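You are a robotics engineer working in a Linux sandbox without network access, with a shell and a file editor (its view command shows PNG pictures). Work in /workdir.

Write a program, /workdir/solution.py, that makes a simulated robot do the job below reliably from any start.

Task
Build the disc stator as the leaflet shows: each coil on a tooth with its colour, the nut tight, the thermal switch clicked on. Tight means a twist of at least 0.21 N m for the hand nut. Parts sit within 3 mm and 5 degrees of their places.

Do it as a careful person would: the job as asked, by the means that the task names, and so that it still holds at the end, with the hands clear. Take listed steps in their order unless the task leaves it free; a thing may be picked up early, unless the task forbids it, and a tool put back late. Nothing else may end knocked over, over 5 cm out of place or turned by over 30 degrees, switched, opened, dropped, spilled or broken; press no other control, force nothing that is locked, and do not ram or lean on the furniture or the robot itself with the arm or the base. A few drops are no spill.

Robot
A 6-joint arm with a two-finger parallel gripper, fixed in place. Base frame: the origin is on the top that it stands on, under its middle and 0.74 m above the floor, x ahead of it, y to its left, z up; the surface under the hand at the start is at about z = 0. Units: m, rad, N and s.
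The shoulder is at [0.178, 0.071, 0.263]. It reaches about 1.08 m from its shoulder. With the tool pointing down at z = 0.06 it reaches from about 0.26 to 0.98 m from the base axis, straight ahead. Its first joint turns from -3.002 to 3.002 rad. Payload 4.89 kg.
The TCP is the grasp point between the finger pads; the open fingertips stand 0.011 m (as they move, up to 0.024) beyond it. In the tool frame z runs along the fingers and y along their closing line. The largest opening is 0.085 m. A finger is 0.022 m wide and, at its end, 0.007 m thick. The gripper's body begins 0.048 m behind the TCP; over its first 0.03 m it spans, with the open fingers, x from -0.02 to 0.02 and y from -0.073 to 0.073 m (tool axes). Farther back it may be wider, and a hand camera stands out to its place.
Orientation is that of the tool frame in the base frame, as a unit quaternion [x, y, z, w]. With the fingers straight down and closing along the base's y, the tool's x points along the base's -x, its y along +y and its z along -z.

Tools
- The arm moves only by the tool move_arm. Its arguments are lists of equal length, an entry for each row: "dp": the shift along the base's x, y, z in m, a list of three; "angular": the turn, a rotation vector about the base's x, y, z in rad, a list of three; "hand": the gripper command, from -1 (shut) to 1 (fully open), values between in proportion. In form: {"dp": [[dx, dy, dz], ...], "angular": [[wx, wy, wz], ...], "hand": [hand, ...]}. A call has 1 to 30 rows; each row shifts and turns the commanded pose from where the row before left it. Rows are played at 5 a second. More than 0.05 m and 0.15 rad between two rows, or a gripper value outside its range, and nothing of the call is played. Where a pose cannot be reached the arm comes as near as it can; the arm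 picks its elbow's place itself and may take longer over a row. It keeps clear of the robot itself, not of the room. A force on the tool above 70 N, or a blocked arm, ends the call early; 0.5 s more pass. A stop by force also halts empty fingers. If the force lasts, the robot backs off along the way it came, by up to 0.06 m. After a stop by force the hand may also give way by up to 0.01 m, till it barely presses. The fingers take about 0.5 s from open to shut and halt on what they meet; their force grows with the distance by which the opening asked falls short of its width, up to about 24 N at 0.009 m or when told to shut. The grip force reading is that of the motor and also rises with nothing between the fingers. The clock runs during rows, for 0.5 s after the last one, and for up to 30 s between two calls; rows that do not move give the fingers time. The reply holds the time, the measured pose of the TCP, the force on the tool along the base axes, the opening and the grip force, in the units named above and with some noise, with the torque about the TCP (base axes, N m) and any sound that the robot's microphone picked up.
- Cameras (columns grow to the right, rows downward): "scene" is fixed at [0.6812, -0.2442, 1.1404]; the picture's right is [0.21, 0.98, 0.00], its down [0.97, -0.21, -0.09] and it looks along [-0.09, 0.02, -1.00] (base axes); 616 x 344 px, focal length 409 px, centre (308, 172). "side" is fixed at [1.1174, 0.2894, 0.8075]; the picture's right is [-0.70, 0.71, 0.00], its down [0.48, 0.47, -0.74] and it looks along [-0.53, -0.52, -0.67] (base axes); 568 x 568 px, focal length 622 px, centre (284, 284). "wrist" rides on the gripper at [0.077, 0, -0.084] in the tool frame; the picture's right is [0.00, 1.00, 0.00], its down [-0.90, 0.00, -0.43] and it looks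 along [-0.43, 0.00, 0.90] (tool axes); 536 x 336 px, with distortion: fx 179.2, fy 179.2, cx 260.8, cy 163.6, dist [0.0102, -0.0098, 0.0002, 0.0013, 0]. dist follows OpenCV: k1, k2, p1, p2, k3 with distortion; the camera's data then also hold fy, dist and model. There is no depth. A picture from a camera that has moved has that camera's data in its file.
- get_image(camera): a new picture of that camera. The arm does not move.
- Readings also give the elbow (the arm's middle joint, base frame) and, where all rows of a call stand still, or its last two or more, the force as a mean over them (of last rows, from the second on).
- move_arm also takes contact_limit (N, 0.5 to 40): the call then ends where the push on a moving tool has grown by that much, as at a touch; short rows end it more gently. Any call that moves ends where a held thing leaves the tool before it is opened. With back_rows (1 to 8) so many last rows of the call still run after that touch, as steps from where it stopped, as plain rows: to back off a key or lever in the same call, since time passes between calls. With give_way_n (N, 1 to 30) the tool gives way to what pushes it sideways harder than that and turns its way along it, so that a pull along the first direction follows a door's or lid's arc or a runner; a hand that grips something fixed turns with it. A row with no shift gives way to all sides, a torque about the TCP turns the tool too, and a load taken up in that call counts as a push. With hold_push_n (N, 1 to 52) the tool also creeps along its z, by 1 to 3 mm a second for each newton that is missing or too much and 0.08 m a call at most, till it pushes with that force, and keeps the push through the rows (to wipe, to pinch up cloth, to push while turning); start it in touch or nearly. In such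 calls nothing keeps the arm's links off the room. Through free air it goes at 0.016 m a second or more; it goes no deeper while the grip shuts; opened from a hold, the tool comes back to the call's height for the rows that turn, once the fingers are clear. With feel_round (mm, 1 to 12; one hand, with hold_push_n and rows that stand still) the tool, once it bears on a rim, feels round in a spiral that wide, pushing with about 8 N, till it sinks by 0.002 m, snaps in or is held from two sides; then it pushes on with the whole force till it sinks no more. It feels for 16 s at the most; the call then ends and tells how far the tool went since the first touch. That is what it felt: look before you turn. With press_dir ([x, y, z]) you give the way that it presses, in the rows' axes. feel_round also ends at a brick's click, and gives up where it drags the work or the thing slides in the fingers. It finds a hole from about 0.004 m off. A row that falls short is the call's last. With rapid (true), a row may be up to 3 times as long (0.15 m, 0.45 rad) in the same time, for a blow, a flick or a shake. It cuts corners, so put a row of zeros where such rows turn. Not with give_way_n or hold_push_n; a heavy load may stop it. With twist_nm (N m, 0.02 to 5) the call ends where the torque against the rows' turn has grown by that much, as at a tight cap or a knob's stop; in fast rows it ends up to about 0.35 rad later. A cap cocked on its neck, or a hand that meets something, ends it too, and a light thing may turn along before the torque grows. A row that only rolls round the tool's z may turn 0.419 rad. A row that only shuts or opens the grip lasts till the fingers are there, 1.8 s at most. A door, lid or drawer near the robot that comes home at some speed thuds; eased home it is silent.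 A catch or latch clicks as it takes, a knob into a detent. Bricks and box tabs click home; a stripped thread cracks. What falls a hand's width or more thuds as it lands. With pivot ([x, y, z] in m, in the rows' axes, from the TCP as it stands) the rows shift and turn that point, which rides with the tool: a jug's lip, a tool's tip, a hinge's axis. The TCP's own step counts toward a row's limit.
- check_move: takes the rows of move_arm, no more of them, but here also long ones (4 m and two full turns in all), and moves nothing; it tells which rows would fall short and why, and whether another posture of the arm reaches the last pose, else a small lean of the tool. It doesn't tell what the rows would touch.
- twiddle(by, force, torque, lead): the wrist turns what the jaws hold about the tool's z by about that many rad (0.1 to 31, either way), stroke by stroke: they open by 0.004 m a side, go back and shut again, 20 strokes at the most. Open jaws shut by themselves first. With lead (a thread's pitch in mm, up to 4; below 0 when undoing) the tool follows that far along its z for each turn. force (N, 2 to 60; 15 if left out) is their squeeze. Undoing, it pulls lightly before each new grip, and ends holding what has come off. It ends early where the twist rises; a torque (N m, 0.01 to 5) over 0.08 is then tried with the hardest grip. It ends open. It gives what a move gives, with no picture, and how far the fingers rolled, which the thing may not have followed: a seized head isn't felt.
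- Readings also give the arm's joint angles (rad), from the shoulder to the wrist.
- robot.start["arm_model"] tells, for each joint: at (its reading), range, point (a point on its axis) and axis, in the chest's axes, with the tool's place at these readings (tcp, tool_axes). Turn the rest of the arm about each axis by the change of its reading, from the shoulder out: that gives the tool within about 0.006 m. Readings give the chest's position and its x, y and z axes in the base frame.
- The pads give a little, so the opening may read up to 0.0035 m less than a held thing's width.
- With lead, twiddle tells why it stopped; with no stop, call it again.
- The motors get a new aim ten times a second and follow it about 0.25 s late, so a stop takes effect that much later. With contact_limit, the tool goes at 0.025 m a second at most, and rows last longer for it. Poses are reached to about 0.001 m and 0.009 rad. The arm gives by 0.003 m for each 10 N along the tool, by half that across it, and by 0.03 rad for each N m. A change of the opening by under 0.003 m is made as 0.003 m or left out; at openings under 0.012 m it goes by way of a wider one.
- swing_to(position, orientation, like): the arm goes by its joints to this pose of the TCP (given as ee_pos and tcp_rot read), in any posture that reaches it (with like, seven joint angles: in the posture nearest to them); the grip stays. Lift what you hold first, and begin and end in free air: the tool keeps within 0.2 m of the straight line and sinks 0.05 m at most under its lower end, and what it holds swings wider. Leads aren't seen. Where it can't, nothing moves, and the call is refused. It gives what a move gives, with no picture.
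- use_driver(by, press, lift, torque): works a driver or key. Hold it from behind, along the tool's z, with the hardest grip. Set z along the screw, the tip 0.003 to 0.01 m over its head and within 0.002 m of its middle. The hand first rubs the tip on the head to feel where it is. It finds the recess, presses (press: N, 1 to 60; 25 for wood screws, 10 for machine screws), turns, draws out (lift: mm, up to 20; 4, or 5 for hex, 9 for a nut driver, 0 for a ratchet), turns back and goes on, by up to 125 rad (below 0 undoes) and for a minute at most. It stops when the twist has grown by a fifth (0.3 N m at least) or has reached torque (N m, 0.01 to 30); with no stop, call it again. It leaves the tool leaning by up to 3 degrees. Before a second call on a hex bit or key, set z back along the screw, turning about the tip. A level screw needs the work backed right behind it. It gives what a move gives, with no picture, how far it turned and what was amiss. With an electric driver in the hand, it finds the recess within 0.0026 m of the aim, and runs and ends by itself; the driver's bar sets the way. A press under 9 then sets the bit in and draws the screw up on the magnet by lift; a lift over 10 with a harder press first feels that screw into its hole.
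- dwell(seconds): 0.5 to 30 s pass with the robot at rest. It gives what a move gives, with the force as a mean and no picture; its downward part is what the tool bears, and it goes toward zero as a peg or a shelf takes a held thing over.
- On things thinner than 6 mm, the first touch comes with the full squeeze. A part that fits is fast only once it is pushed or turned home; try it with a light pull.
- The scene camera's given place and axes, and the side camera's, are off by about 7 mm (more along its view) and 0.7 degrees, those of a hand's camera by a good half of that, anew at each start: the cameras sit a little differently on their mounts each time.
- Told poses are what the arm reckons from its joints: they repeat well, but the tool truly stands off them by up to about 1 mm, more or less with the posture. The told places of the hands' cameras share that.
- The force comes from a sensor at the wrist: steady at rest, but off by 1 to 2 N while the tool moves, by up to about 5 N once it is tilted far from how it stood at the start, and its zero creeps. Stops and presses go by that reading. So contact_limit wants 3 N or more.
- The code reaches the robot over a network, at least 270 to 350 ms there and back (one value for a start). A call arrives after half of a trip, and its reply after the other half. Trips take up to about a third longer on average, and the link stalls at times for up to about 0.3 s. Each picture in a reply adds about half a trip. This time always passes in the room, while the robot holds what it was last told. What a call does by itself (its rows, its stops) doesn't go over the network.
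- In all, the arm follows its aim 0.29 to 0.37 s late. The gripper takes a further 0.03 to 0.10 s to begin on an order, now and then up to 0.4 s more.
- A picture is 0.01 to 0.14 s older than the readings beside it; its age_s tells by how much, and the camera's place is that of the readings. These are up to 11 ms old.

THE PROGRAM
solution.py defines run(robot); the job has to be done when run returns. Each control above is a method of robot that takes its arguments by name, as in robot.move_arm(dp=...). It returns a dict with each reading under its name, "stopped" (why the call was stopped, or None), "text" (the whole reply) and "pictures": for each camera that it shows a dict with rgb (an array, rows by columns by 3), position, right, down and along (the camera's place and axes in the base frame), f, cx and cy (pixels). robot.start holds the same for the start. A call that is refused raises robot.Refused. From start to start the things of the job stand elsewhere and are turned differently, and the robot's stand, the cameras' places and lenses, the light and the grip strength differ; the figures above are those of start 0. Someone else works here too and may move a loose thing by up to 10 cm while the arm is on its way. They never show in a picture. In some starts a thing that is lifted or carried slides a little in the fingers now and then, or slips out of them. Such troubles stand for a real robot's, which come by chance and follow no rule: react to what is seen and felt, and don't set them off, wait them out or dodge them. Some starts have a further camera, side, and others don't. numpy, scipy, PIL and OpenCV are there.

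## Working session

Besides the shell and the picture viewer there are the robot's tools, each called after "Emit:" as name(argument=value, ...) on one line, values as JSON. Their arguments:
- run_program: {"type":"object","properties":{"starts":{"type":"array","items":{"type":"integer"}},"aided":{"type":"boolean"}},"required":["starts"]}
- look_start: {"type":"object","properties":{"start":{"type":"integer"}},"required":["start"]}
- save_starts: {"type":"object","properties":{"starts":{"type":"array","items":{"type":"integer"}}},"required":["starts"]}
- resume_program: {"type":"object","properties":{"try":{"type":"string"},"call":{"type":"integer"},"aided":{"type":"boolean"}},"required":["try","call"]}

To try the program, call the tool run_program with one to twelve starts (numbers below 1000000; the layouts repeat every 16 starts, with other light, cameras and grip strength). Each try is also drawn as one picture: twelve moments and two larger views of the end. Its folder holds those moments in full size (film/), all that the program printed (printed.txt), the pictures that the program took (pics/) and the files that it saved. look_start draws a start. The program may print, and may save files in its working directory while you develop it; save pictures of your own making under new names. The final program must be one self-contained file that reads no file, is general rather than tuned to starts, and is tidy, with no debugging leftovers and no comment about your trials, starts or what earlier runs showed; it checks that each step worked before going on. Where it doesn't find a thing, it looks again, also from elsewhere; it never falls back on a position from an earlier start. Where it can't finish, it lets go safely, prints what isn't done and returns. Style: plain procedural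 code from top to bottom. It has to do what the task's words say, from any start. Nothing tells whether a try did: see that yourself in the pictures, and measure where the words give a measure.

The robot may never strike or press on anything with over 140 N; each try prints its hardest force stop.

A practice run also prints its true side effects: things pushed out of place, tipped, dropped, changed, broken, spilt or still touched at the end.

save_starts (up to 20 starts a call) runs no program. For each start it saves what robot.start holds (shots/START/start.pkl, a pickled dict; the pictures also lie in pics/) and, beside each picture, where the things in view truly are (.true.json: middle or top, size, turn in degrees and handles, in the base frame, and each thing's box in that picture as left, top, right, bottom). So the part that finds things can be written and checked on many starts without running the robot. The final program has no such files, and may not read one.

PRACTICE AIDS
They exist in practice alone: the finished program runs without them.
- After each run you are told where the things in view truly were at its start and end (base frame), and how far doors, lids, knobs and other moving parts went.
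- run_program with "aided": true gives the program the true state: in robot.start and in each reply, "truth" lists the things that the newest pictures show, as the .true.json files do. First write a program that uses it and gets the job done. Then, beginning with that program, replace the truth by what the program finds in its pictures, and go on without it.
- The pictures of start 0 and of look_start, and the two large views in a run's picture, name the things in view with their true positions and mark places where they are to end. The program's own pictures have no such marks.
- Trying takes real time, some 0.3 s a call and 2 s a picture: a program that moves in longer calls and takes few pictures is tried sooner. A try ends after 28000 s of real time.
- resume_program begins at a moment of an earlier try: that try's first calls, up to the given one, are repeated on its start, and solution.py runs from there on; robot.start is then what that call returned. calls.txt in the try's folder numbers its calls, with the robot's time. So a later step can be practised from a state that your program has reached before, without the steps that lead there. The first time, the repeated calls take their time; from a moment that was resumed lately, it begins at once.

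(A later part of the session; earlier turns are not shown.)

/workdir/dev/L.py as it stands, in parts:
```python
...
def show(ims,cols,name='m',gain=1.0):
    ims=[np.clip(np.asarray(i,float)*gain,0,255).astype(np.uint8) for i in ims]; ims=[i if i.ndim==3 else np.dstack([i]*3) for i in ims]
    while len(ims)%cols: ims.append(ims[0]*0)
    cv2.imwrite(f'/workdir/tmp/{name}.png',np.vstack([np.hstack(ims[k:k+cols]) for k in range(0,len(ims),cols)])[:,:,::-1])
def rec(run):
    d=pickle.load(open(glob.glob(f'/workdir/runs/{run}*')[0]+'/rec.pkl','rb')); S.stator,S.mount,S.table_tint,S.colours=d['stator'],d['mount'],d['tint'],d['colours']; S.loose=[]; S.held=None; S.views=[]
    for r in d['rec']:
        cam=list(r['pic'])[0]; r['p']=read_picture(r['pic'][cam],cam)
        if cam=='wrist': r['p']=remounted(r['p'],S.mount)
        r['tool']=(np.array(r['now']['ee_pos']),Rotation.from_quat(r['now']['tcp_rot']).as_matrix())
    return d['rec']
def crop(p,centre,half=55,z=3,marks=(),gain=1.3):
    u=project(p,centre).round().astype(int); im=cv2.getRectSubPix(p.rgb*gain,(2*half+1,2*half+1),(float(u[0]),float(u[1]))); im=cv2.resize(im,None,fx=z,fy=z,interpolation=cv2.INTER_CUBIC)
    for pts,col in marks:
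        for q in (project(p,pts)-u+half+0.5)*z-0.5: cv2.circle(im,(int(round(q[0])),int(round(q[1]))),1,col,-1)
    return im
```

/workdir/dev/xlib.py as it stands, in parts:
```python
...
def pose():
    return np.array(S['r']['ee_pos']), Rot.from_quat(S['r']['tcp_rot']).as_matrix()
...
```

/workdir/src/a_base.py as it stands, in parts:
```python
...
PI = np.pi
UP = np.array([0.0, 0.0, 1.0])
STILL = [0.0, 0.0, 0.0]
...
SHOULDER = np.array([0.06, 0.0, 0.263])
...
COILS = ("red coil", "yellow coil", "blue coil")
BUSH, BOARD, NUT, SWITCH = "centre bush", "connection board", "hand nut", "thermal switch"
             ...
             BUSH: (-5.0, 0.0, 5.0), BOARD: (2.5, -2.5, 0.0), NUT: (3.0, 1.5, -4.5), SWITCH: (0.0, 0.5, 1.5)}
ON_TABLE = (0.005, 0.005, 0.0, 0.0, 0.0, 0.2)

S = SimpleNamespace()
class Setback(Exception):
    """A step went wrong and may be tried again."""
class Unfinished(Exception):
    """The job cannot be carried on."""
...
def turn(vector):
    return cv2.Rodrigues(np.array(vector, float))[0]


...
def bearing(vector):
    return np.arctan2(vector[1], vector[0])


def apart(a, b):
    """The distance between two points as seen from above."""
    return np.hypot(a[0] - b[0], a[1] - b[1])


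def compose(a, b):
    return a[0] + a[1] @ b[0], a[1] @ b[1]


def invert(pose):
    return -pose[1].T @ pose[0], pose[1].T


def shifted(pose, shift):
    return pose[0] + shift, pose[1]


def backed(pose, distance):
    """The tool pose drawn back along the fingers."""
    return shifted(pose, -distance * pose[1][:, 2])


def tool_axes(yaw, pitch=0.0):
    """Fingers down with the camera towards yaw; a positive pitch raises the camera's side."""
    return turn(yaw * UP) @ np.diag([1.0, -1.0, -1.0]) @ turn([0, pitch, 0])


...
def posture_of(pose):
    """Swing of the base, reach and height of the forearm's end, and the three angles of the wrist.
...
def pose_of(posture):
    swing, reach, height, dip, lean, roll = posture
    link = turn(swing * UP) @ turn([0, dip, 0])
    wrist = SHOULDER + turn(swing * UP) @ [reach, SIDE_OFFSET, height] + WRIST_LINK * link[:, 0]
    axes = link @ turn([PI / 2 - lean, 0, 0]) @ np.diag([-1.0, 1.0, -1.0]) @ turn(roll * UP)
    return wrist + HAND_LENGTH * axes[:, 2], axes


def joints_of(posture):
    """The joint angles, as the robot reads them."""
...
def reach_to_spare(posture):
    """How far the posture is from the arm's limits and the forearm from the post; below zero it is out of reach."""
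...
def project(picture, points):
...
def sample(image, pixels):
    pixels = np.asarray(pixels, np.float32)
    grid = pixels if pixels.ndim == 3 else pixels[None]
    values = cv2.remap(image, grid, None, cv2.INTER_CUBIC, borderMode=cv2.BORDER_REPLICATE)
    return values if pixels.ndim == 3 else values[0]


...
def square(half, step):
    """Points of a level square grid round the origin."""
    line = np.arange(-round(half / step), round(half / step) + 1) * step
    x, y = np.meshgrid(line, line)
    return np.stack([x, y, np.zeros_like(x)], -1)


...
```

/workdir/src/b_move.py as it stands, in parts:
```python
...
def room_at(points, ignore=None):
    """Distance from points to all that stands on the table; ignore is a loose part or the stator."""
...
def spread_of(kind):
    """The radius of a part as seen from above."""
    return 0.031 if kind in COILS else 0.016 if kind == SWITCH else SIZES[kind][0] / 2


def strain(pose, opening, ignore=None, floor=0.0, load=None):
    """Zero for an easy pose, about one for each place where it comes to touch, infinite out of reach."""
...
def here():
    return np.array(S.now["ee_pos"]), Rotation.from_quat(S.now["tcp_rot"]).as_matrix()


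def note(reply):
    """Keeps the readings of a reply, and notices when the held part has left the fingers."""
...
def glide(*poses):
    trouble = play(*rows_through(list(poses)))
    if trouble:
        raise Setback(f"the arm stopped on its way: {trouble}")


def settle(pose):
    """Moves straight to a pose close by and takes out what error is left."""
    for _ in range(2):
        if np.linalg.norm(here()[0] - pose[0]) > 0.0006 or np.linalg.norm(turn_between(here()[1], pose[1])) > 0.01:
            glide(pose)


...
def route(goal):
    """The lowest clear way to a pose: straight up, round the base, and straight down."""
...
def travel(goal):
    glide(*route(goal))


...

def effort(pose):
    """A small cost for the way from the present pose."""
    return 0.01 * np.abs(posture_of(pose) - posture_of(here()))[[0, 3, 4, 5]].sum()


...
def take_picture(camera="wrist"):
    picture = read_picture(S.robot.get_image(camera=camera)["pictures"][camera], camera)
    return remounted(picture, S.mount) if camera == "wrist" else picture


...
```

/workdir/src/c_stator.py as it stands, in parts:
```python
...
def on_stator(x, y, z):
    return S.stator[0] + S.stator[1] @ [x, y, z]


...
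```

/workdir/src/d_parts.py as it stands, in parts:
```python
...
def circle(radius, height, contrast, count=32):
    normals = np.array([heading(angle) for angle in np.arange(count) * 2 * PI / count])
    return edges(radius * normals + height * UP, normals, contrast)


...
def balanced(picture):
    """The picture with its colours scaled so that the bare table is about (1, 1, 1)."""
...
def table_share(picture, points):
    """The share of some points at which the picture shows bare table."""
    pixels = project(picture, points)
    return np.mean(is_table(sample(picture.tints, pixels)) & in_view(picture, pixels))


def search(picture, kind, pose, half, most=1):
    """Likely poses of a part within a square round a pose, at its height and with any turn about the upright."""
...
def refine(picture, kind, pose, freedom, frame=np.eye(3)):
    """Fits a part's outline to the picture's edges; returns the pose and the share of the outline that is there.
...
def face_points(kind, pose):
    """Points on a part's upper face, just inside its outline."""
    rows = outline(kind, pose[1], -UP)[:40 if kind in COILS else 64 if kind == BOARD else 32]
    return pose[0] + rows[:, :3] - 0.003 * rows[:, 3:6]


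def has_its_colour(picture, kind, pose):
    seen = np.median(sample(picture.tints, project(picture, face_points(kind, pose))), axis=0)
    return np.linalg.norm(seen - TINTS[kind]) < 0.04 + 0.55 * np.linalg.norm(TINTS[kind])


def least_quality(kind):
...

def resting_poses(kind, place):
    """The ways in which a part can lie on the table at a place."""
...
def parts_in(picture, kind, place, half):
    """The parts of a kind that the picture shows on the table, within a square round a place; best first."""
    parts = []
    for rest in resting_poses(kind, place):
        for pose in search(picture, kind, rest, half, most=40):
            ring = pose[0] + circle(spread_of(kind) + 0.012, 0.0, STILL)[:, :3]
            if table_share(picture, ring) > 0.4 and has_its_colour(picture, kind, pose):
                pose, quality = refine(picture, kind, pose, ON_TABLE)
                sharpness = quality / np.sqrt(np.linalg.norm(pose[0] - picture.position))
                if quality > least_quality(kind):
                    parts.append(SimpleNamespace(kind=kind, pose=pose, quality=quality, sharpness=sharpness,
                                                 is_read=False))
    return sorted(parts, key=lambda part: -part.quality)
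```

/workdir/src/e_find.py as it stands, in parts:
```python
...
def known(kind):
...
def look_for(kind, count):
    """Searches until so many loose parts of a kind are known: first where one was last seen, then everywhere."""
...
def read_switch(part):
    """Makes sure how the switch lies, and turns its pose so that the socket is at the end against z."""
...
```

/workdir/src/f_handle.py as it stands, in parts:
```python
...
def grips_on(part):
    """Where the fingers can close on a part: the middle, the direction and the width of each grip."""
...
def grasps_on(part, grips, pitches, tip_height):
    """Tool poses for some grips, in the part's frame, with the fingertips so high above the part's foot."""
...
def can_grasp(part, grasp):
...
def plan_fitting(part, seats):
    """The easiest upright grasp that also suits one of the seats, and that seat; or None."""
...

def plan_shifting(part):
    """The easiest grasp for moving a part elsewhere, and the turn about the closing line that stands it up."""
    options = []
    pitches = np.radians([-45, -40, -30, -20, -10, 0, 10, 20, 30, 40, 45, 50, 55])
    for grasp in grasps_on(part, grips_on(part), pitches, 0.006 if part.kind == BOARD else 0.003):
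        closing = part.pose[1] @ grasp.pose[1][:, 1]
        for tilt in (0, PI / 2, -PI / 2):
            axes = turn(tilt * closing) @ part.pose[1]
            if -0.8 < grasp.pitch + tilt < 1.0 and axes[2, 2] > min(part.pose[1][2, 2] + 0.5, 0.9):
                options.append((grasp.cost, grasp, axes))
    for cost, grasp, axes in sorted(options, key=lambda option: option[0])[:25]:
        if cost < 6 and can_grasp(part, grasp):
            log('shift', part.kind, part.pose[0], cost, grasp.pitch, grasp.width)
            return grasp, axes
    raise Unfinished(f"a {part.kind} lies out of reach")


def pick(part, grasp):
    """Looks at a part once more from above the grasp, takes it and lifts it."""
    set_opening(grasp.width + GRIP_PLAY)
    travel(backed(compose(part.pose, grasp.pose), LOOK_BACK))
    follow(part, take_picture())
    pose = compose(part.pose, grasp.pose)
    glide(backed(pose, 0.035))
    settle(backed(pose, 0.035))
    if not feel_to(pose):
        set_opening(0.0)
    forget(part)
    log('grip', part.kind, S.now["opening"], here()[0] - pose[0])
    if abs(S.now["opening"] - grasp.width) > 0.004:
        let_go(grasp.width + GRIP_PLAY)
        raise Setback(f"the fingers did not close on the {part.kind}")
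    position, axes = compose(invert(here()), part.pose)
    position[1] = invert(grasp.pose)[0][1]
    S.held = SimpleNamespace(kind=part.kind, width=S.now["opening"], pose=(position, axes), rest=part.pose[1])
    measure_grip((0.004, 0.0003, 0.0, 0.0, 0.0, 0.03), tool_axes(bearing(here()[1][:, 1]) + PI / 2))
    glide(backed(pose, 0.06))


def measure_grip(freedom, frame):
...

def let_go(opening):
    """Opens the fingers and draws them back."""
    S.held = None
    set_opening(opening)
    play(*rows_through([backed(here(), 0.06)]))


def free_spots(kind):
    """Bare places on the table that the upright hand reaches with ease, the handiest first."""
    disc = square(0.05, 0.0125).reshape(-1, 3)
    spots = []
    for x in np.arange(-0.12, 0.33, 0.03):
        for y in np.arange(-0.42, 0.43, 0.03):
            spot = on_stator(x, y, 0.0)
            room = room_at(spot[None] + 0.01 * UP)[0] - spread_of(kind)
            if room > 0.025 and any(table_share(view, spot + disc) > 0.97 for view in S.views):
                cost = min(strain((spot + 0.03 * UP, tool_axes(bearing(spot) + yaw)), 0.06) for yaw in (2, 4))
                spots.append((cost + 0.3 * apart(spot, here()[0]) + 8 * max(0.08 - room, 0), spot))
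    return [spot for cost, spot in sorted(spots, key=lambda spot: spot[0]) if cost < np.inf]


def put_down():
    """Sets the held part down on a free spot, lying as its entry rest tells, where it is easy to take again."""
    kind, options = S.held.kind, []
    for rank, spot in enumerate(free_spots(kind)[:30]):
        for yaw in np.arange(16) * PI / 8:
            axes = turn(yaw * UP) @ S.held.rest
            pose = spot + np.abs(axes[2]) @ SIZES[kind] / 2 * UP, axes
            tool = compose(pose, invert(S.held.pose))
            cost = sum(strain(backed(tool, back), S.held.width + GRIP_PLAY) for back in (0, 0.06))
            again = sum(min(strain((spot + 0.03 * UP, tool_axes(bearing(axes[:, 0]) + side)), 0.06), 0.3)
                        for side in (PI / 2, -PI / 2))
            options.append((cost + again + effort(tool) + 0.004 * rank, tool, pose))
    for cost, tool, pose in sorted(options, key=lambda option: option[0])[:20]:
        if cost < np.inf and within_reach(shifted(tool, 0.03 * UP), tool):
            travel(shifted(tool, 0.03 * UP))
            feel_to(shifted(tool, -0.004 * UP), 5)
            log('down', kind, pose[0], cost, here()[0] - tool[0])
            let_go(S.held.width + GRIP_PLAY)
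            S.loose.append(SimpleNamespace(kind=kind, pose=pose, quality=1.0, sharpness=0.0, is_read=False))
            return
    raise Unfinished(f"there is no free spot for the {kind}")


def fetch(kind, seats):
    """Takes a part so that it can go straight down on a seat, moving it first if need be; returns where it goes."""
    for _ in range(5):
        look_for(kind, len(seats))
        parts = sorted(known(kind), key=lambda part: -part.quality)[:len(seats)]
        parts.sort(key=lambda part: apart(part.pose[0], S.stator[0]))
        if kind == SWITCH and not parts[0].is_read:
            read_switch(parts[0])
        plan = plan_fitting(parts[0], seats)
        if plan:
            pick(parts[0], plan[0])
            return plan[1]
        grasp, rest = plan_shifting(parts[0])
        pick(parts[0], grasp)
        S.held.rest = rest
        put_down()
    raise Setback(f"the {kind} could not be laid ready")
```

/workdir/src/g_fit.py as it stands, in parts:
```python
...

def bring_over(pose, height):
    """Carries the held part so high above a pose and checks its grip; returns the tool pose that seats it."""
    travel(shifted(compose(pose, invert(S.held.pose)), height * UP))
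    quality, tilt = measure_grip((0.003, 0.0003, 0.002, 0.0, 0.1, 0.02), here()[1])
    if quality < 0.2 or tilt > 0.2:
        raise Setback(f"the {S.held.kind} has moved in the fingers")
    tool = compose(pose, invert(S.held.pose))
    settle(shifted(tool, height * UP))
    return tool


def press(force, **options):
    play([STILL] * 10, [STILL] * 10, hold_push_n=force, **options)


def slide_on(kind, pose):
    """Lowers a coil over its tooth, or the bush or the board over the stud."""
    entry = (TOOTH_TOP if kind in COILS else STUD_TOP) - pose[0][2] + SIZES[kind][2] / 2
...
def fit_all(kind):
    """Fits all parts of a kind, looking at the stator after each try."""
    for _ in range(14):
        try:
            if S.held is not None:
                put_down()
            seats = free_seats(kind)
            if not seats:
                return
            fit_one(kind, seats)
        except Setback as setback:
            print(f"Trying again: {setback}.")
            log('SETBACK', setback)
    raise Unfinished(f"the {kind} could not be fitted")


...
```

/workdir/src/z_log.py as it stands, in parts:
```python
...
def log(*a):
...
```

View /workdir/tmp/m.png

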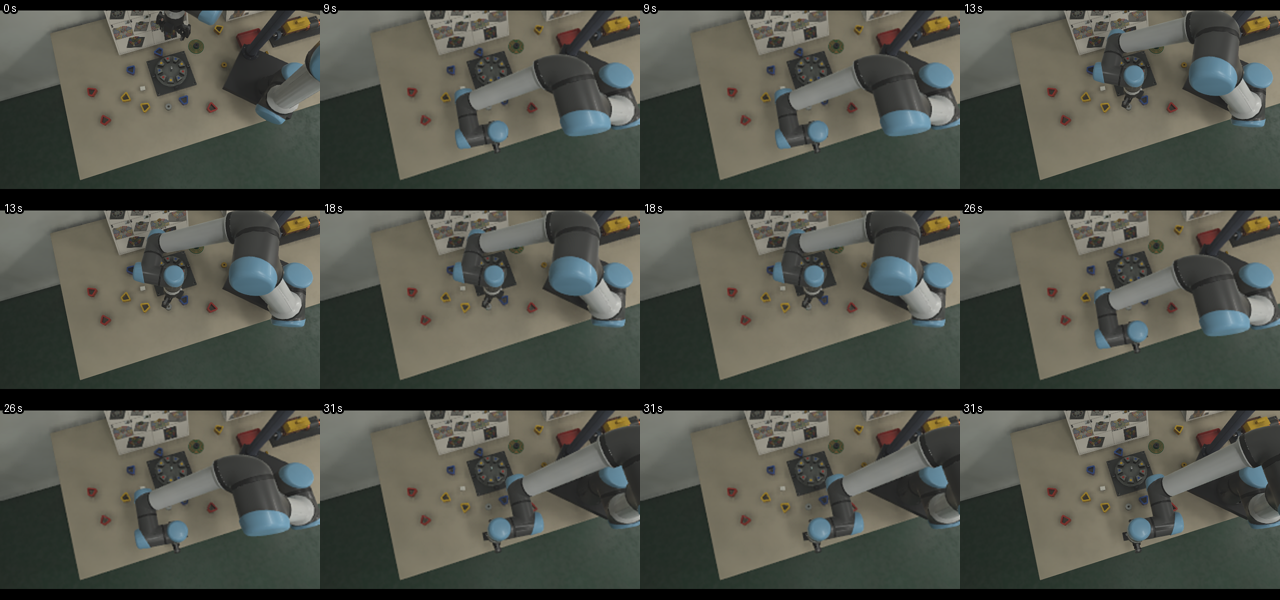

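```bash
cd /workdir/src; python3 - <<'E'
s=open('b_move.py').read()
s=s.replace('''def effort(pose):''','''def fold_wrist(side):
    """Folds the wrist back (-1) or ahead (1), in free air on the open side of the stator."""
    if S.wrist != side:
        swing = bearing(S.stator[0] - SHOULDER) + 0.3
        before, after = (np.array([swing, 0.42, 0.18, (1 - s) * PI / 2, s * PI / 2, 0]) for s in (S.wrist, side))
        travel(pose_of(before))
        position, axes = pose_of(after)
        note(S.robot.swing_to(position=position.tolist(), orientation=Rotation.from_matrix(axes).as_quat().tolist(),
                              like=joints_of(after).tolist()))
        S.wrist = np.sign(S.now["joint angles"][5])
    if S.wrist != side:
        raise Setback("the wrist did not fold over")


def effort(pose):''')
open('b_move.py','w').write(s)

s=open('f_handle.py').read()
a=s.index('def plan_shifting'); b=s.index('def pick(')
s=s[:a]+'''def ways_to_shift(part):
    """Grasps for moving a part elsewhere, easiest first, each with the axes that the part is to have there."""
    options = []
    pitches = np.radians([-45, -40, -30, -20, -10, 0, 10, 20, 30, 40, 45, 50])
    for grasp in grasps_on(part, grips_on(part), pitches, 0.006 if part.kind == BOARD else 0.003):
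        closing = part.pose[1] @ grasp.pose[1][:, 1]
        for tilt in (0, PI / 2, -PI / 2):
            axes = turn(tilt * closing) @ part.pose[1]
            if -0.8 < grasp.pitch + tilt < 0.9 and axes[2, 2] > min(part.pose[1][2, 2] + 0.5, 0.9):
                options.append((grasp.cost, grasp, axes))
    return sorted(options, key=lambda option: option[0])[:15]


'''+s[b:]
a=s.index('    position, axes = compose(invert(here()), part.pose)'); b=s.index('def let_go')
s=s[:a]+'''    position, axes = compose(invert(here()), part.pose)
    position[1] = invert(grasp.pose)[0][1]
    S.held = SimpleNamespace(kind=part.kind, width=S.now["opening"], pose=(position, axes), rest=rest)
    glide(backed(pose, 0.06))


'''+s[b:]
s=s.replace("def pick(part, grasp):","def pick(part, grasp, rest):")
a=s.index('def free_spots'); b=s.index('def put_down')
s=s[:a]+'''def free_spots(kind):
    """Bare places on the table that the upright hand reaches with ease, the handiest first."""
    disc = square(0.05, 0.0125).reshape(-1, 3)
    spots = []
    for x in np.arange(-0.12, 0.33, 0.03):
        for y in np.arange(-0.42, 0.43, 0.03):
            spot = on_stator(x, y, 0.0)
            room = room_at(spot[None] + 0.01 * UP)[0] - spread_of(kind)
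            if 0.38 < apart(spot, SHOULDER) < 0.8 and bearing(spot - SHOULDER) > -1.35 and room > 0.025:
                if any(table_share(view, spot + disc) > 0.97 for view in S.views):
                    spots.append((apart(spot, here()[0]) + 20 * max(0.07 - room, 0), spot))
    return [spot for _, spot in sorted(spots, key=lambda spot: spot[0])]


'''+s[b:]
s=s.replace('''            again = sum(min(strain((spot + 0.03 * UP, tool_axes(bearing(axes[:, 0]) + side)), 0.06), 0.3)
                        for side in (PI / 2, -PI / 2))
            options.append((cost + again + effort(tool) + 0.004 * rank, tool, pose))''','''            askew = np.sin(bearing(axes[:, 0]) - bearing(spot - SHOULDER)) ** 2
            options.append((cost + 0.1 * askew + effort(tool) + 0.003 * rank, tool, pose))''')
s=s.replace("free_spots(kind)[:30]","free_spots(kind)[:50]")
a=s.index('def fetch')
s=s[:a]+'''def shift_aside(part):
    """Moves a part that lies awkwardly to a free spot, and stands it up; behind the post that takes a folded wrist."""
    ways = {}
    for S.wrist in (-1, 1):
        ways[S.wrist] = ways_to_shift(part)
    for side in sorted(ways, key=lambda side: ways[side][0][0] - 0.15 * side if ways[side] else np.inf):
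        for cost, grasp, rest in ways[side]:
            if cost < 4:
                fold_wrist(side)
                if can_grasp(part, grasp):
                    log('shift', part.kind, part.pose[0], side, cost, grasp.pitch, grasp.width)
                    pick(part, grasp, rest)
                    put_down()
                    fold_wrist(1)
                    return
    log('ways', [(side, [w[0] for w in ways[side][:3]]) for side in ways])
    raise Unfinished(f"a {part.kind} lies out of reach")


def fetch(kind, seats):
    """Takes a part so that it can go straight down on a seat, moving it first if need be; returns where it goes."""
    for _ in range(5):
        look_for(kind, len(seats))
        parts = sorted(known(kind), key=lambda part: -part.quality)[:len(seats)]
        part = min(parts, key=lambda part: apart(part.pose[0], S.stator[0]))
        if kind == SWITCH and not part.is_read:
            read_switch(part)
        plan = plan_fitting(part, seats)
        if plan:
            pick(part, plan[0], part.pose[1])
            return plan[1]
        shift_aside(part)
    raise Setback(f"the {kind} could not be laid ready")
'''
open('f_handle.py','w').write(s)

s=open('g_fit.py').read()
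a=s.index('def bring_over'); b=s.index('def press')
s=s[:a]+'''def bring_over(pose, height):
    """Carries the held part so high above a pose and sees how far it has slid; returns the tool pose that seats it."""
    travel(shifted(compose(pose, invert(S.held.pose)), height * UP))
    picture, expected = balanced(take_picture()), compose(here(), S.held.pose)
    seen, quality = max((refine(picture, S.held.kind, shifted(expected, -slide * UP), IN_HAND)
                         for slide in (0.0, 0.004, 0.008, 0.012)), key=lambda fit: fit[1])
    log('held', S.held.kind, (seen[0] - expected[0]) * 1000, quality)
    if quality < 0.25:
        raise Setback(f"the {S.held.kind} has moved in the fingers")
    if expected[0][2] - seen[0][2] > 0.0015:
        S.held.pose = compose(invert(here()), shifted(expected, (seen[0] - expected[0]) * UP))
    tool = compose(pose, invert(S.held.pose))
    settle(shifted(tool, height * UP))
    return tool


'''+s[b:]
s=s.replace('''                put_down()
            seats''','''                put_down()
            fold_wrist(1)
            seats''')
open('g_fit.py','w').write(s)
s=open('a_base.py').read()
s=s.replace("ON_TABLE = (0.005, 0.005, 0.0, 0.0, 0.0, 0.2)","ON_TABLE, IN_HAND = (0.005, 0.005, 0.0, 0.0, 0.0, 0.2), (0.0001, 0.0001, 0.004, 0.0, 0.0, 0.0)")
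open('a_base.py','w').write(s)
s=open('d_parts.py').read()
s=s.replace("if quality > least_quality(kind):","if quality > least_quality(kind) - 0.15 * (kind in COILS):")
open('d_parts.py','w').write(s)
E
../mk.sh; cd ../dev; cat > t6.py <<'E'
from L import *
for run in sys.argv[1:]:
  R=rec(run)
  for j,r in enumerate(R):
    if 'bring_over' not in r['by'] or not r['truth']: continue
    h=r['held']; pose=compose(r['tool'],h['pose']); p=balanced(r['p'])
    t=min([t for t in r['truth'] if t['name']==h['kind']],key=lambda t:apart(t['centre'],pose[0]))
    fits=[refine(p,h['kind'],shifted(pose,-s*UP),IN_HAND) for s in (0,0.004,0.008,0.012)]
    print(j,h['kind'][:8],(np.array(t['centre'])-pose[0])*1000,t['tilt'],[(round((f[0][0]-pose[0])[2]*1000,1),round(f[1],2)) for f in fits].__repr__().replace('np.float64',''))
E
python3 t6.py 016
```

```text
1171 ../solution.py
18 red coil [-0.297 -0.323  0.399] 0 [((0.5), (0.39)), ((0.5), (0.4)), ((-4.7), (0.3)), ((-5.3), (0.31))]
22 red coil [ 0.614  0.03  -5.603] 0 [((-6.0), (0.75)), ((-6.0), (0.76)), ((-6.0), (0.76)), ((-6.0), (0.75))]
28 red coil [-0.181 -0.916  1.202] 0 [((0.1), (0.57)), ((-0.0), (0.54)), ((-6.5), (0.29)), ((-14.4), (0.19))]
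47 yellow c [1.27  0.074 0.   ] 0 [((0.2), (0.56)), ((0.2), (0.56)), ((-4.0), (0.35)), ((-4.1), (0.39))]
55 yellow c [-0.243  0.04   0.302] 0 [((-0.2), (0.86)), ((-0.2), (0.84)), ((-2.5), (0.49)), ((-2.6), (0.49))]
59 yellow c [ 0.516 -0.275  0.099] 0 [((0.0), (0.6)), ((-0.1), (0.59)), ((-9.8), (0.29)), ((-9.8), (0.29))]
64 blue coi [ 0.712 -0.247  0.699] 0 [((0.3), (0.56)), ((0.3), (0.57)), ((-2.3), (0.44)), ((-2.3), (0.42))]
68 blue coi [ 0.686  0.376 -0.702] 0 [((-1.0), (0.57)), ((-1.0), (0.59)), ((-3.4), (0.45)), ((-3.4), (0.42))]
```

Emit:
run_program(starts=[9,7], aided=true)

```text
start 9: the program ran to its end; ended at 793 s after 480 calls; force stops 0; side effects: none; picture: runs/018_start9/film.png
truly, at the start (base frame, m): red coil middle [0.238, -0.229, 0.012], turned 167.0 degrees; yellow coil middle [0.705, -0.365, 0.012], turned -34.0 degrees; blue coil middle [0.921, -0.257, 0.012], turned 149.0 degrees; red coil middle [0.686, -0.158, 0.012], turned -23.0 degrees; yellow coil middle [0.78, -0.154, 0.012], turned 106.0 degrees; blue coil middle [0.497, -0.422, 0.012], turned -17.0 degrees; red coil middle [0.522, -0.111, 0.012], turned 40.0 degrees; yellow coil middle [0.413, -0.076, 0.012], turned 141.0 degrees; blue coil middle [0.17, -0.498, 0.012], turned -179.0 degrees; centre bush middle [0.623, -0.422, 0.012], turned -76.0 degrees; connection board middle [0.3, -0.327, 0.009], turned 89.0 degrees; hand nut middle [0.394, -0.415, 0.008], turned -84.0 degrees; thermal switch middle [0.794, -0.243, 0.008], turned 20.0 degrees
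truly, at the end (base frame, m): red coil middle [0.573, -0.254, 0.034], turned 30.0 degrees; yellow coil middle [0.46, -0.296, 0.034], turned -170.0 degrees; blue coil middle [0.5, -0.228, 0.034], turned 110.0 degrees; red coil middle [0.467, -0.255, 0.034], turned 149.0 degrees; yellow coil middle [0.559, -0.332, 0.034], turned -51.0 degrees; blue coil middle [0.481, -0.332, 0.034], turned -130.0 degrees; red coil middle [0.52, -0.346, 0.034], turned -90.0 degrees; yellow coil middle [0.541, -0.228, 0.034], turned 70.0 degrees; blue coil middle [0.58, -0.296, 0.034], turned -10.0 degrees; centre bush middle [0.52, -0.285, 0.034], turned 138.0 degrees; connection board middle [0.52, -0.285, 0.055], turned 134.0 degrees; hand nut middle [0.52, -0.285, 0.072], turned -60.0 degrees; thermal switch middle [0.794, -0.243, 0.008], turned 20.0 degrees
Trying again: the yellow coil slipped out of the fingers.
Trying again: the connection board slipped out of the fingers.
Trying again: the thermal switch is not as it was seen before.
Trying again: the thermal switch is not where it was seen.
Stopped: a thermal switch lies out of reach. Not done: thermal switch.

start 7: the program ran to its end; ended at 298 s after 179 calls; force stops 0; side effects: none; picture: runs/018_start7/film.png
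truly, at the start (base frame, m): red coil middle [0.253, -0.217, 0.012], turned 159.0 degrees; yellow coil middle [0.413, -0.644, 0.012], turned 147.0 degrees; blue coil middle [0.262, -0.697, 0.012], turned 114.0 degrees; red coil middle [0.568, -0.677, 0.012], turned 180.0 degrees; yellow coil middle [0.407, -0.525, 0.012], turned -38.0 degrees; blue coil middle [0.281, -0.361, 0.012], turned -134.0 degrees; red coil middle [0.47, -0.819, 0.012], turned -159.0 degrees; yellow coil middle [-0.195, -0.375, 0.012], turned 89.0 degrees; blue coil middle [0.092, -0.61, 0.012], turned 2.0 degrees; centre bush middle [0.351, -0.419, 0.012], turned 35.0 degrees; connection board middle [-0.042, -0.442, 0.009], turned -131.0 degrees; hand nut middle [-0.006, -0.255, 0.008], turned -130.0 degrees; thermal switch middle [0.323, -0.589, 0.008], turned -143.0 degrees
truly, at the end (base frame, m): red coil middle [0.225, -0.515, 0.034], turned -15.0 degrees; yellow coil middle [0.116, -0.464, 0.034], turned 145.0 degrees; blue coil middle [0.262, -0.697, 0.012], turned 114.0 degrees; red coil middle [0.123, -0.542, 0.034], turned -135.0 degrees; yellow coil middle [0.222, -0.473, 0.034], turned 25.0 degrees; blue coil middle [0.281, -0.361, 0.012], turned -134.0 degrees; red coil middle [0.15, -0.44, 0.034], turned 105.0 degrees; yellow coil middle [-0.195, -0.375, 0.012], turned 89.0 degrees; blue coil middle [0.092, -0.61, 0.012], turned 2.0 degrees; centre bush middle [0.351, -0.419, 0.012], turned 35.0 degrees; connection board middle [-0.042, -0.442, 0.009], turned -131.0 degrees; hand nut middle [-0.006, -0.255, 0.008], turned -130.0 degrees; thermal switch middle [0.323, -0.589, 0.008], turned -143.0 degrees
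Stopped: a yellow coil lies out of reach. Not done: yellow coil, blue coil, centre bush, connection board, hand nut, thermal switch.
```

```bash
cd /workdir/runs; grep -E 'slide|held' 018_start9/log.txt | cut -c1-110 | head -24; echo; sed -n '/follow centre/,$p' 018_start9/log.txt | cut -c1-200; echo;  grep -E 'slide|held|ways|parts' 018_start7/log.txt | cut -c1-250
```

```text
100 c56 p17 held red coil [-0.0243 -0.2771 1.1979] 0.425
105 c59 p17 slide red coil [-0.21 -0.30 25.50] (0.1 0 -0.7)
110 c61 p17 slide again red coil [-0.7094 -0.3024 -0.] (-0.5 0.3 1.2)
138 c79 p20 held red coil [-0.2381 -0.2644 0.3036] 0.8
143 c81 p20 slide red coil [-0.109 0.1167 0.0011] (0.4 -0.3 1.1)
192 c112 p24 held red coil [0.0559 0.0486 0.3332] 0.6
198 c115 p24 slide red coil [0.3667 0.1245 0.1995] (0.3 -0.5 0.7)
219 c133 p27 !! stopped in row 5: the held thing left the tool; the commanded pose is now the measured one () 
281 c162 p34 held yellow coil [-0.0143 -0.2659 0.1297] 0.6125
286 c164 p34 slide yellow coil [0.5161 -0.4568 -0.3029] (0.1 0.1 1)
314 c182 p37 held yellow coil [0.009 0.1365 0.1509] 0.6875
319 c184 p37 slide yellow coil [-0.2475 0.1571 0.1996] (-0.4 -0.2 0.9)
347 c202 p40 held yellow coil [0.5012 -0.0092 -0.5568] 0.625
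353 c205 p40 slide yellow coil [0.2964 -0.5 0.2992] (0.2 -0.1 1.4)
381 c226 p44 held blue coil [-0.1551 -0.5676 -0.2699] 0.525
387 c229 p44 slide blue coil [-0.1622 0.3049 0.2007] (0.9 -0.1 0.6)
409 c245 p47 held blue coil [-0.02 -0.67 -5.76] 0.5375
415 c248 p47 slide blue coil [0.4884 -0.0314 -0.4604] (0.1 0 0.7)
441 c265 p50 held blue coil [0.25 -0.03 -6.20] 0.7125
446 c267 p50 slide blue coil [0.0078 0.0214 -0.9962] (-0.2 -0.2 1)
474 c288 p54 held centre bush [-0.3576 0.0631 0.4242] 0.8125
482 c291 p54 slide centre bush [-0.4283 0.2951 -0.0986] (0.3 -0.1 0.8)
503 c310 p57 !! stopped in row 4: the held thing left the tool; the commanded pose is now the measured one () 
531 c327 p61 held connection board [-0.84 -0.41 -4.47] 0.6607

459 c280 p53 follow centre bush [0.6228 -0.4221 0.012] [0.0006 -0.0003 0.] 0.1979 1
467 c285 p53 grip centre bush 0.0339 [-0.0005 0.0006 -0.0004]
474 c288 p54 held centre bush [-0.3576 0.0631 0.4242] 0.8125
482 c291 p54 slide centre bush [-0.4283 0.2951 -0.0986] (0.3 -0.1 0.8)
487 c296 p55 seated centre bush [-0.6897 0.1598 0.] 0.75 1 [-0.0636 0.0929]
489 c299 p56 seated connection board [0.94 -2.19 0.00] 0.1161 0 [0.1267 0.057]
494 c304 p57 follow connection board [0.2998 -0.3267 0.009] [0.0006 -0.0005 0.] 0.009936 1
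502 c308 p57 grip connection board 0.0321 [-0.0002 0.0003 -0.0001]
503 c310 p57 !! stopped in row 4: the held thing left the tool; the commanded pose is now the measured one () [0.3566 -0.329 0.1201]
505 c310 p57 SETBACK the connection board slipped out of the fingers
508 c313 p58 seated connection board [0.1994 -0.0753 0.] 0.1161 0 [0.1297 0.0652]
511 c316 p59 parts ((hand n [0.3948 -0.4142 0.008] 0.92) (connec [0.3026 -0.3276 0.009] 1))
520 c321 p60 follow connection board [0.3027 -0.3274 0.009] [0.0001 0.0002 0.] -0.0004575 1
527 c324 p60 grip connection board 0.0321 [-0.0002 0. -0.0004]
531 c327 p61 held connection board [-0.84 -0.41 -4.47] 0.6607
537 c330 p61 slide connection board [0.46 0.32 1.63] (-0.3 -0.2 -0.1)
542 c335 p62 seated connection board [0.3143 -0.1814 0.] 0.8571 1 [-0.2317 -0.2474]
544 c338 p63 seated hand nut [0.0762 -0.1989 0.] 0.2083 0.125 [-0.0605 0.036]
550 c343 p64 follow hand nut [0.3939 -0.4141 0.008] [-0.0009 0.0001 0.] -0.01558 0.9583
556 c346 p64 grip hand nut 0.0315 [0.0001 -0.0002 0.]
561 c349 p65 held hand nut [-0.1036 -0.0461 0.2664] 0.7708
563 c350 p65 nut on [0.34 -0.01 9.70] (0.5 0 0.2)
581 c359 p65 stroke None [-0.66 0.69 7.00] (0.5 0.3 0.3) (-0.03 0.02 0) 0.0321
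597 c366 p65 stroke None [-0.96 0.69 5.10] (-2.2 -1.8 0.8) (0.02 0 0.02) 0.0321
611 c373 p65 stroke None [-0.76 0.79 4.00] (0.3 -0.1 0.5) (-0.02 -0.03 0.02) 0.0315
626 c380 p65 stroke None [-0.46 0.59 2.60] (0.7 0.1 -0.3) (-0.04 0.01 0) 0.0315
642 c387 p65 stroke None [-0.7588 0.6858 0.8008] (0.8 -0.1 0.3) (0 0.12 0) 0.0321
657 c394 p65 stroke None [-0.7588 0.7858 0.0008] (-0.8 -1.2 3.5) (-0.03 0.03 0) 0.0321
670 c401 p65 stroke stopped in row 6: the torque grew by the amount asked; the commanded pose is now the measured one [0.0412 0.6858 -0.5992] (-0.5 0.2 1.2) (0.06 0.11 -0.25) 0.0315
731 c443 p65 twists [0. 0.11 0.14 0.16 0.24 0.16 0.09 0.17 0.08 0.09 0.16 0.09 0.16 0.21 0.25 0.21 0.27 0.28 0.29 0.24 0.2 0.13 0.12 0.17 0.11 0.14 0.15 0.09 0.08 0.14 0.14 0.22 0.3]
737 c448 p66 seated hand nut [0.0339 0.2317 0.] 0.8958 1 [0.1465 -0.481]
740 c451 p67 seated thermal switch [0.47 5.51 0.00] 0.05 0.9062 [-0.0068 0.0111]
747 c457 p69 follow thermal switch [0.7935 -0.2426 0.0073] [0.0003 -0.0001 0.] -0.01038 1
757 c461 p70 follow thermal switch [0.7931 -0.2418 0.0073] [-0.0004 0.0009 0.] 0.01194 0.775
757 c461 p70 parts ((therma [0.7931 -0.2416 0.0073] 0.85))
757 c461 p70 SETBACK the thermal switch is not as it was seen before
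764 c464 p71 seated thermal switch [-4.06 3.54 0.00] 0.025 1 [-0.0387 0.0776]
770 c467 p72 SETBACK the thermal switch is not where it was seen
774 c470 p73 seated thermal switch [-0.50 -2.28 0.00] 0.25 1 [-0.0099 0.0108]
783 c476 p75 follow thermal switch [0.7933 -0.2428 0.0073] [-0.0001 -0.0005 0.] -0.001675 1
793 c480 p76 follow thermal switch [0.7933 -0.242 0.0073] [-0. 0.0008 0.] -0.01522 0.85
793 c480 p76 switch ([0.7933 -0.242 0.0073] [[ 0.9471 -0.      0.3211] [ 0.3211  0.     -0.9471] [ 0.      1.      0.    ]]) {1: np.float32(-0.17169419), -1: np.float32(0.22448877)}
793 c480 p76 ways ((-1 ()) (1 ()))

39 c27 p9 parts ((yellow [-0.1948 -0.3745 0.012] 0.96) (connec [-0.0427 -0.4427 0.009] 0.72) (hand n [-0.006 -0.2559 0.008] 1))
46 c30 p10 parts ((hand n [-0.006 -0.2559 0.008] 1) (yellow [-0.1948 -0.3752 0.012] 0.98) (connec [-0.0423 -0.443 0.009] 0.91))
53 c33 p11 parts ((connec [-0.0423 -0.443 0.009] 0.91) (blue c [0.0918 -0.6106 0.012] 0.98))
60 c36 p12 parts ((blue c [0.0918 -0.6106 0.012] 0.98) (yellow [0.4121 -0.645 0.012] 0.7) (yellow [0.4064 -0.5264 0.012] 0.69) (blue c [0.2617 -0.6986 0.012] 1) (therma [0.3233 -0.5897 0.0073] 0.98))
68 c39 p13 parts ((blue c [0.2617 -0.6986 0.012] 1) (red co [0.5679 -0.6778 0.012] 0.99) (red co [0.47 -0.8196 0.012] 0.94) (yellow [0.4132 -0.6446 0.012] 0.99) (yellow [0.407 -0.5265 0.012] 0.81) (centre [0.3509 -0.42 0.012] 1) (therma [0.3233 -0.58
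76 c42 p14 parts ((hand n [-0.006 -0.2559 0.008] 1) (connec [-0.0423 -0.443 0.009] 0.91) (blue c [0.0918 -0.6106 0.012] 0.98) (blue c [0.2617 -0.6986 0.012] 1) (yellow [0.4132 -0.6446 0.012] 0.99) (yellow [0.407 -0.5265 0.012] 0.81) (centre [0.3509 -
130 c73 p18 held red coil [-0.11 -0.01 -6.45] 0.725
135 c75 p18 slide red coil [0.0423 -0.3089 -0.7487] (-0.3 0.4 0.8)
160 c91 p21 held red coil [-0.026 -0.0223 -0.2042] 0.6625
165 c93 p21 slide red coil [-0.6127 0.4163 0.3] (0.3 -0.1 1.5)
211 c122 p25 held red coil [-0.0365 0.1667 -0.5591] 0.7
216 c124 p25 slide red coil [-0.3344 -0.0702 -0.1001] (-0.2 -0.1 0.2)
245 c145 p29 held yellow coil [0.142 0.0367 -0.4782] 0.575
251 c148 p29 slide yellow coil [0.0674 -0.2187 0.2] (-0.1 0.4 1.2)
275 c164 p32 held yellow coil [-0.19 -0.41 -3.55] 0.9125
282 c167 p32 slide yellow coil [-0.1418 -0.0444 0.2453] (0.2 -0.1 0.6)
296 c179 p33 ways ((-1 (0.2166 0.248 0.2496)) (1 (43.1)))
```

```bash
cd /workdir/dev; cat > t7.py <<'E'
from L import *
R=rec('018_start7'); S.wrist=-1; S.opening=0.06
swing = bearing(S.stator[0] - SHOULDER) + 0.3
p=pose_of([swing,0.42,0.18,PI,-PI/2,0]); S.now=dict(ee_pos=p[0],tcp_rot=Rotation.from_matrix(p[1]).as_quat(),opening=0.06)
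part=SimpleNamespace(kind='yellow coil',pose=(np.array([-0.195,-0.375,0.012]),turn(np.radians(89)*UP))); S.loose=[part]
for cost,g,rest in ways_to_shift(part)[:3]:
    pose=compose(part.pose,g.pose); print(cost,g.pitch,posture_of(pose),reach_to_spare(posture_of(pose)),posture_of(backed(pose,0.11)),reach_to_spare(posture_of(backed(pose,0.11))))
    for w in route(backed(pose,0.11))[::2]: print('   ',w[0],posture_of(w),round(reach_to_spare(posture_of(w)),3),round(strain(w,0.06,floor=0.03),2))
E
python3 t7.py; cat > t8.py <<'E'
from L import *
R=rec('018_start9'); ims=[]
for j in (68,69,70,72,74,76):
    p=balanced(R[j]['p']); c=np.array([0.794,-0.243,0.0073]); f=parts_in(p,SWITCH,c,0.02); print(j,[(x.pose[0],x.quality) for x in f])
    for rest in resting_poses(SWITCH,c):
        for pose in search(p,SWITCH,rest,0.02,most=3): print('    ',pose[0],round(table_share(p,pose[0] + circle(0.028, 0.0, STILL)[:, :3]),2),has_its_colour(p,SWITCH,pose),np.median(sample(p.tints, project(p, face_points(SWITCH, pose))), axis=0),refine(p,SWITCH,pose,ON_TABLE)[1])
    ims.append(crop(R[j]['p'],c,half=25,z=4,gain=1))
show(ims,6)
E
python3 t8.py
```

```text
0.2268403714900206 -0.7853981633974483 [-2.953  0.441 -0.08   3.283 -0.796  1.37 ] 0.05296583089965855 [-3.177  0.426 -0.022  3.486 -0.85   1.073] 0.039751555347076736
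    [ 0.333 -0.214  0.201] [-1.061  0.42   0.18   3.142 -1.571 -0.   ] 0.033 0.0
    [ 0.31  -0.241  0.195] [-1.198  0.42   0.171  3.164 -1.524  0.069] 0.033 0.0
    [ 0.285 -0.265  0.188] [-1.334  0.421  0.162  3.186 -1.478  0.138] 0.033 0.0
    [ 0.257 -0.287  0.182] [-1.471  0.421  0.152  3.208 -1.431  0.208] 0.034 0.0
    [ 0.228 -0.307  0.176] [-1.607  0.422  0.141  3.23  -1.385  0.277] 0.035 0.0
    [ 0.196 -0.325  0.17 ] [-1.744  0.422  0.13   3.253 -1.338  0.346] 0.034 0.0
    [ 0.162 -0.34   0.163] [-1.88   0.422  0.118  3.275 -1.292  0.415] 0.006 0.06
    [ 0.126 -0.351  0.157] [-2.017  0.423  0.105  3.297 -1.245  0.485] -0.023 inf
    [ 0.089 -0.36   0.151] [-2.153  0.423  0.092  3.319 -1.199  0.554] -0.053 inf
    [ 0.049 -0.365  0.144] [-2.29   0.424  0.078  3.342 -1.152  0.623] -0.082 inf
    [ 0.009 -0.366  0.138] [-2.426  0.424  0.064  3.364 -1.106  0.692] -0.082 inf
    [-0.033 -0.363  0.132] [-2.563  0.424  0.049  3.386 -1.059  0.762] -0.082 inf
    [-0.076 -0.354  0.126] [-2.699  0.425  0.034  3.408 -1.013  0.831] -0.072 inf
    [-0.118 -0.341  0.119] [-2.836  0.425  0.019  3.43  -0.966  0.9  ] -0.044 inf
    [-0.16  -0.322  0.113] [-2.972  0.426  0.003  3.453 -0.92   0.969] -0.013 inf
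    [-0.201 -0.298  0.107] [-3.109  0.426 -0.014  3.475 -0.873  1.039] 0.021 0.01
    [-0.221 -0.284  0.104] [-3.177  0.426 -0.022  3.486 -0.85   1.073] 0.04 0.0
0.23086127327300976 0.7853981633974483 [-2.953  0.441 -0.08   3.283 -0.796 -1.772] 0.05296583089965855 [-3.177  0.426 -0.022  3.486 -0.85  -2.068] 0.03975155534707679
    [ 0.333 -0.214  0.201] [-1.061  0.42   0.18   3.142 -1.571 -0.   ] 0.033 0.0
    [ 0.31  -0.241  0.195] [-1.198  0.42   0.171  3.164 -1.524 -0.133] 0.033 0.0
    [ 0.285 -0.265  0.188] [-1.334  0.421  0.162  3.186 -1.478 -0.267] 0.033 0.0
    [ 0.257 -0.287  0.182] [-1.471  0.421  0.152  3.208 -1.431 -0.4  ] 0.034 0.0
    [ 0.228 -0.307  0.176] [-1.607  0.422  0.141  3.23  -1.385 -0.534] 0.035 0.0
    [ 0.196 -0.325  0.17 ] [-1.744  0.422  0.13   3.253 -1.338 -0.667] 0.034 0.0
    [ 0.162 -0.34   0.163] [-1.88   0.422  0.118  3.275 -1.292 -0.801] 0.006 0.06
    [ 0.126 -0.351  0.157] [-2.017  0.423  0.105  3.297 -1.245 -0.934] -0.023 inf
    [ 0.089 -0.36   0.151] [-2.153  0.423  0.092  3.319 -1.199 -1.068] -0.053 inf
    [ 0.049 -0.365  0.144] [-2.29   0.424  0.078  3.342 -1.152 -1.201] -0.082 inf
    [ 0.009 -0.366  0.138] [-2.426  0.424  0.064  3.364 -1.106 -1.334] -0.082 inf
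    [-0.033 -0.363  0.132] [-2.563  0.424  0.049  3.386 -1.059 -1.468] -0.082 inf
    [-0.076 -0.354  0.126] [-2.699  0.425  0.034  3.408 -1.013 -1.601] -0.072 inf
    [-0.118 -0.341  0.119] [-2.836  0.425  0.019  3.43  -0.966 -1.735] -0.044 inf
    [-0.16  -0.322  0.113] [-2.972  0.426  0.003  3.453 -0.92  -1.868] -0.013 inf
    [-0.201 -0.298  0.107] [-3.109  0.426 -0.014  3.475 -0.873 -2.002] 0.021 0.01
    [-0.221 -0.284  0.104] [-3.177  0.426 -0.022  3.486 -0.85  -2.068] 0.04 0.0
0.26617206649813385 -0.6981317007977318 [-2.906  0.447 -0.059  3.222 -0.877  1.446] 0.03308336496989921 [-3.11   0.43   0.009  3.385 -0.91   1.187] 0.005133481949614563
    [ 0.333 -0.214  0.201] [-1.061  0.42   0.18   3.142 -1.571 -0.   ] 0.033 0.0
    [ 0.31  -0.242  0.195] [-1.198  0.421  0.172  3.158 -1.527  0.079] 0.033 0.0
    [ 0.284 -0.269  0.189] [-1.335  0.421  0.164  3.174 -1.483  0.158] 0.035 0.0
    [ 0.256 -0.293  0.183] [-1.471  0.422  0.155  3.19  -1.439  0.237] 0.036 0.0
    [ 0.225 -0.314  0.177] [-1.608  0.423  0.145  3.206 -1.394  0.317] 0.038 0.0
    [ 0.191 -0.332  0.171] [-1.744  0.423  0.135  3.223 -1.35   0.396] 0.033 0.0
    [ 0.156 -0.348  0.165] [-1.881  0.424  0.125  3.239 -1.306  0.475] 0.006 0.06
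    [ 0.118 -0.36   0.159] [-2.018  0.425  0.114  3.255 -1.262  0.554] -0.023 inf
    [ 0.078 -0.368  0.153] [-2.154  0.426  0.102  3.271 -1.218  0.633] -0.053 inf
    [ 0.037 -0.372  0.147] [-2.291  0.426  0.09   3.287 -1.174  0.712] -0.082 inf
    [-0.006 -0.371  0.141] [-2.427  0.427  0.078  3.304 -1.13   0.791] -0.082 inf
    [-0.049 -0.366  0.135] [-2.564  0.428  0.065  3.32  -1.086  0.87 ] -0.082 inf
    [-0.093 -0.355  0.129] [-2.701  0.428  0.051  3.336 -1.042  0.95 ] -0.082 inf
    [-0.136 -0.34   0.123] [-2.837  0.429  0.038  3.352 -0.998  1.029] -0.058 inf
    [-0.178 -0.318  0.117] [-2.974  0.43   0.023  3.368 -0.954  1.108] -0.028 inf
    [-0.218 -0.291  0.111] [-3.11   0.43   0.009  3.385 -0.91   1.187] 0.005 0.07
68 [(array([ 0.793, -0.243,  0.007]), np.float64(1.0))]
     [ 0.795 -0.247  0.013] 1.0 True [-0.049  0.066] 0.65
     [ 0.792 -0.238  0.013] 1.0 True [-0.049  0.066] 0.675
     [ 0.793 -0.243  0.007] 1.0 True [-0.049  0.066] 1.0
     [ 0.791 -0.243  0.01 ] 1.0 True [-0.05   0.065] 0.725
69 [(array([ 0.794, -0.243,  0.007]), np.float64(1.0))]
     [ 0.798 -0.256  0.013] 0.88 True [-0.043  0.078] 0.55
     [ 0.794 -0.243  0.007] 1.0 True [-0.044  0.078] 1.0
     [ 0.79  -0.232  0.007] 1.0 True [-0.04   0.072] 0.575
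     [ 0.793 -0.248  0.01 ] 1.0 True [-0.044  0.076] 0.65
70 [(array([ 0.793, -0.242,  0.007]), np.float64(0.85))]
     [ 0.788 -0.228  0.013] 0.88 True [-0.047  0.066] 0.45
     [ 0.792 -0.238  0.013] 1.0 True [-0.049  0.065] 0.55
     [ 0.793 -0.242  0.007] 1.0 True [-0.049  0.066] 0.85
     [ 0.794 -0.236  0.01 ] 1.0 True [-0.049  0.067] 0.7
72 []
     [ 0.776 -0.241  0.013] 0.0 False [ 0.001 -0.007] 0.25
     [ 0.784 -0.261  0.013] 0.0 True [-0.01   0.012] 0.25
     [ 0.804 -0.236  0.013] 0.0 True [-0.011  0.013] 0.25
     [ 0.776 -0.233  0.007] 0.0 False [ 0.001 -0.002] 0.275
     [ 0.776 -0.26   0.007] 0.0 False [-0.001 -0.005] 0.275
     [ 0.776 -0.24   0.01 ] 0.0 False [-0.    -0.004] 0.25
     [ 0.787 -0.225  0.01 ] 0.0 False [-0.001 -0.001] 0.25
     [ 0.782 -0.255  0.01 ] 0.0 True [-0.004 -0.001] 0.25
74 [(array([ 0.793, -0.242,  0.007]), np.float64(1.0))]
     [ 0.795 -0.247  0.013] 1.0 True [-0.051  0.067] 0.7
     [ 0.792 -0.238  0.013] 1.0 True [-0.051  0.067] 0.725
     [ 0.793 -0.242  0.007] 1.0 True [-0.051  0.066] 1.0
     [ 0.796 -0.241  0.01 ] 1.0 True [-0.05   0.066] 0.75
76 [(array([ 0.793, -0.242,  0.007]), np.float64(0.85))]
     [ 0.792 -0.238  0.013] 1.0 True [-0.049  0.066] 0.475
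     [ 0.789 -0.229  0.013] 0.88 True [-0.051  0.068] 0.5
     [ 0.793 -0.242  0.007] 1.0 True [-0.052  0.067] 0.85
     [ 0.796 -0.252  0.007] 1.0 True [-0.039  0.046] 0.55
     [ 0.794 -0.237  0.01 ] 1.0 True [-0.052  0.067] 0.675
```

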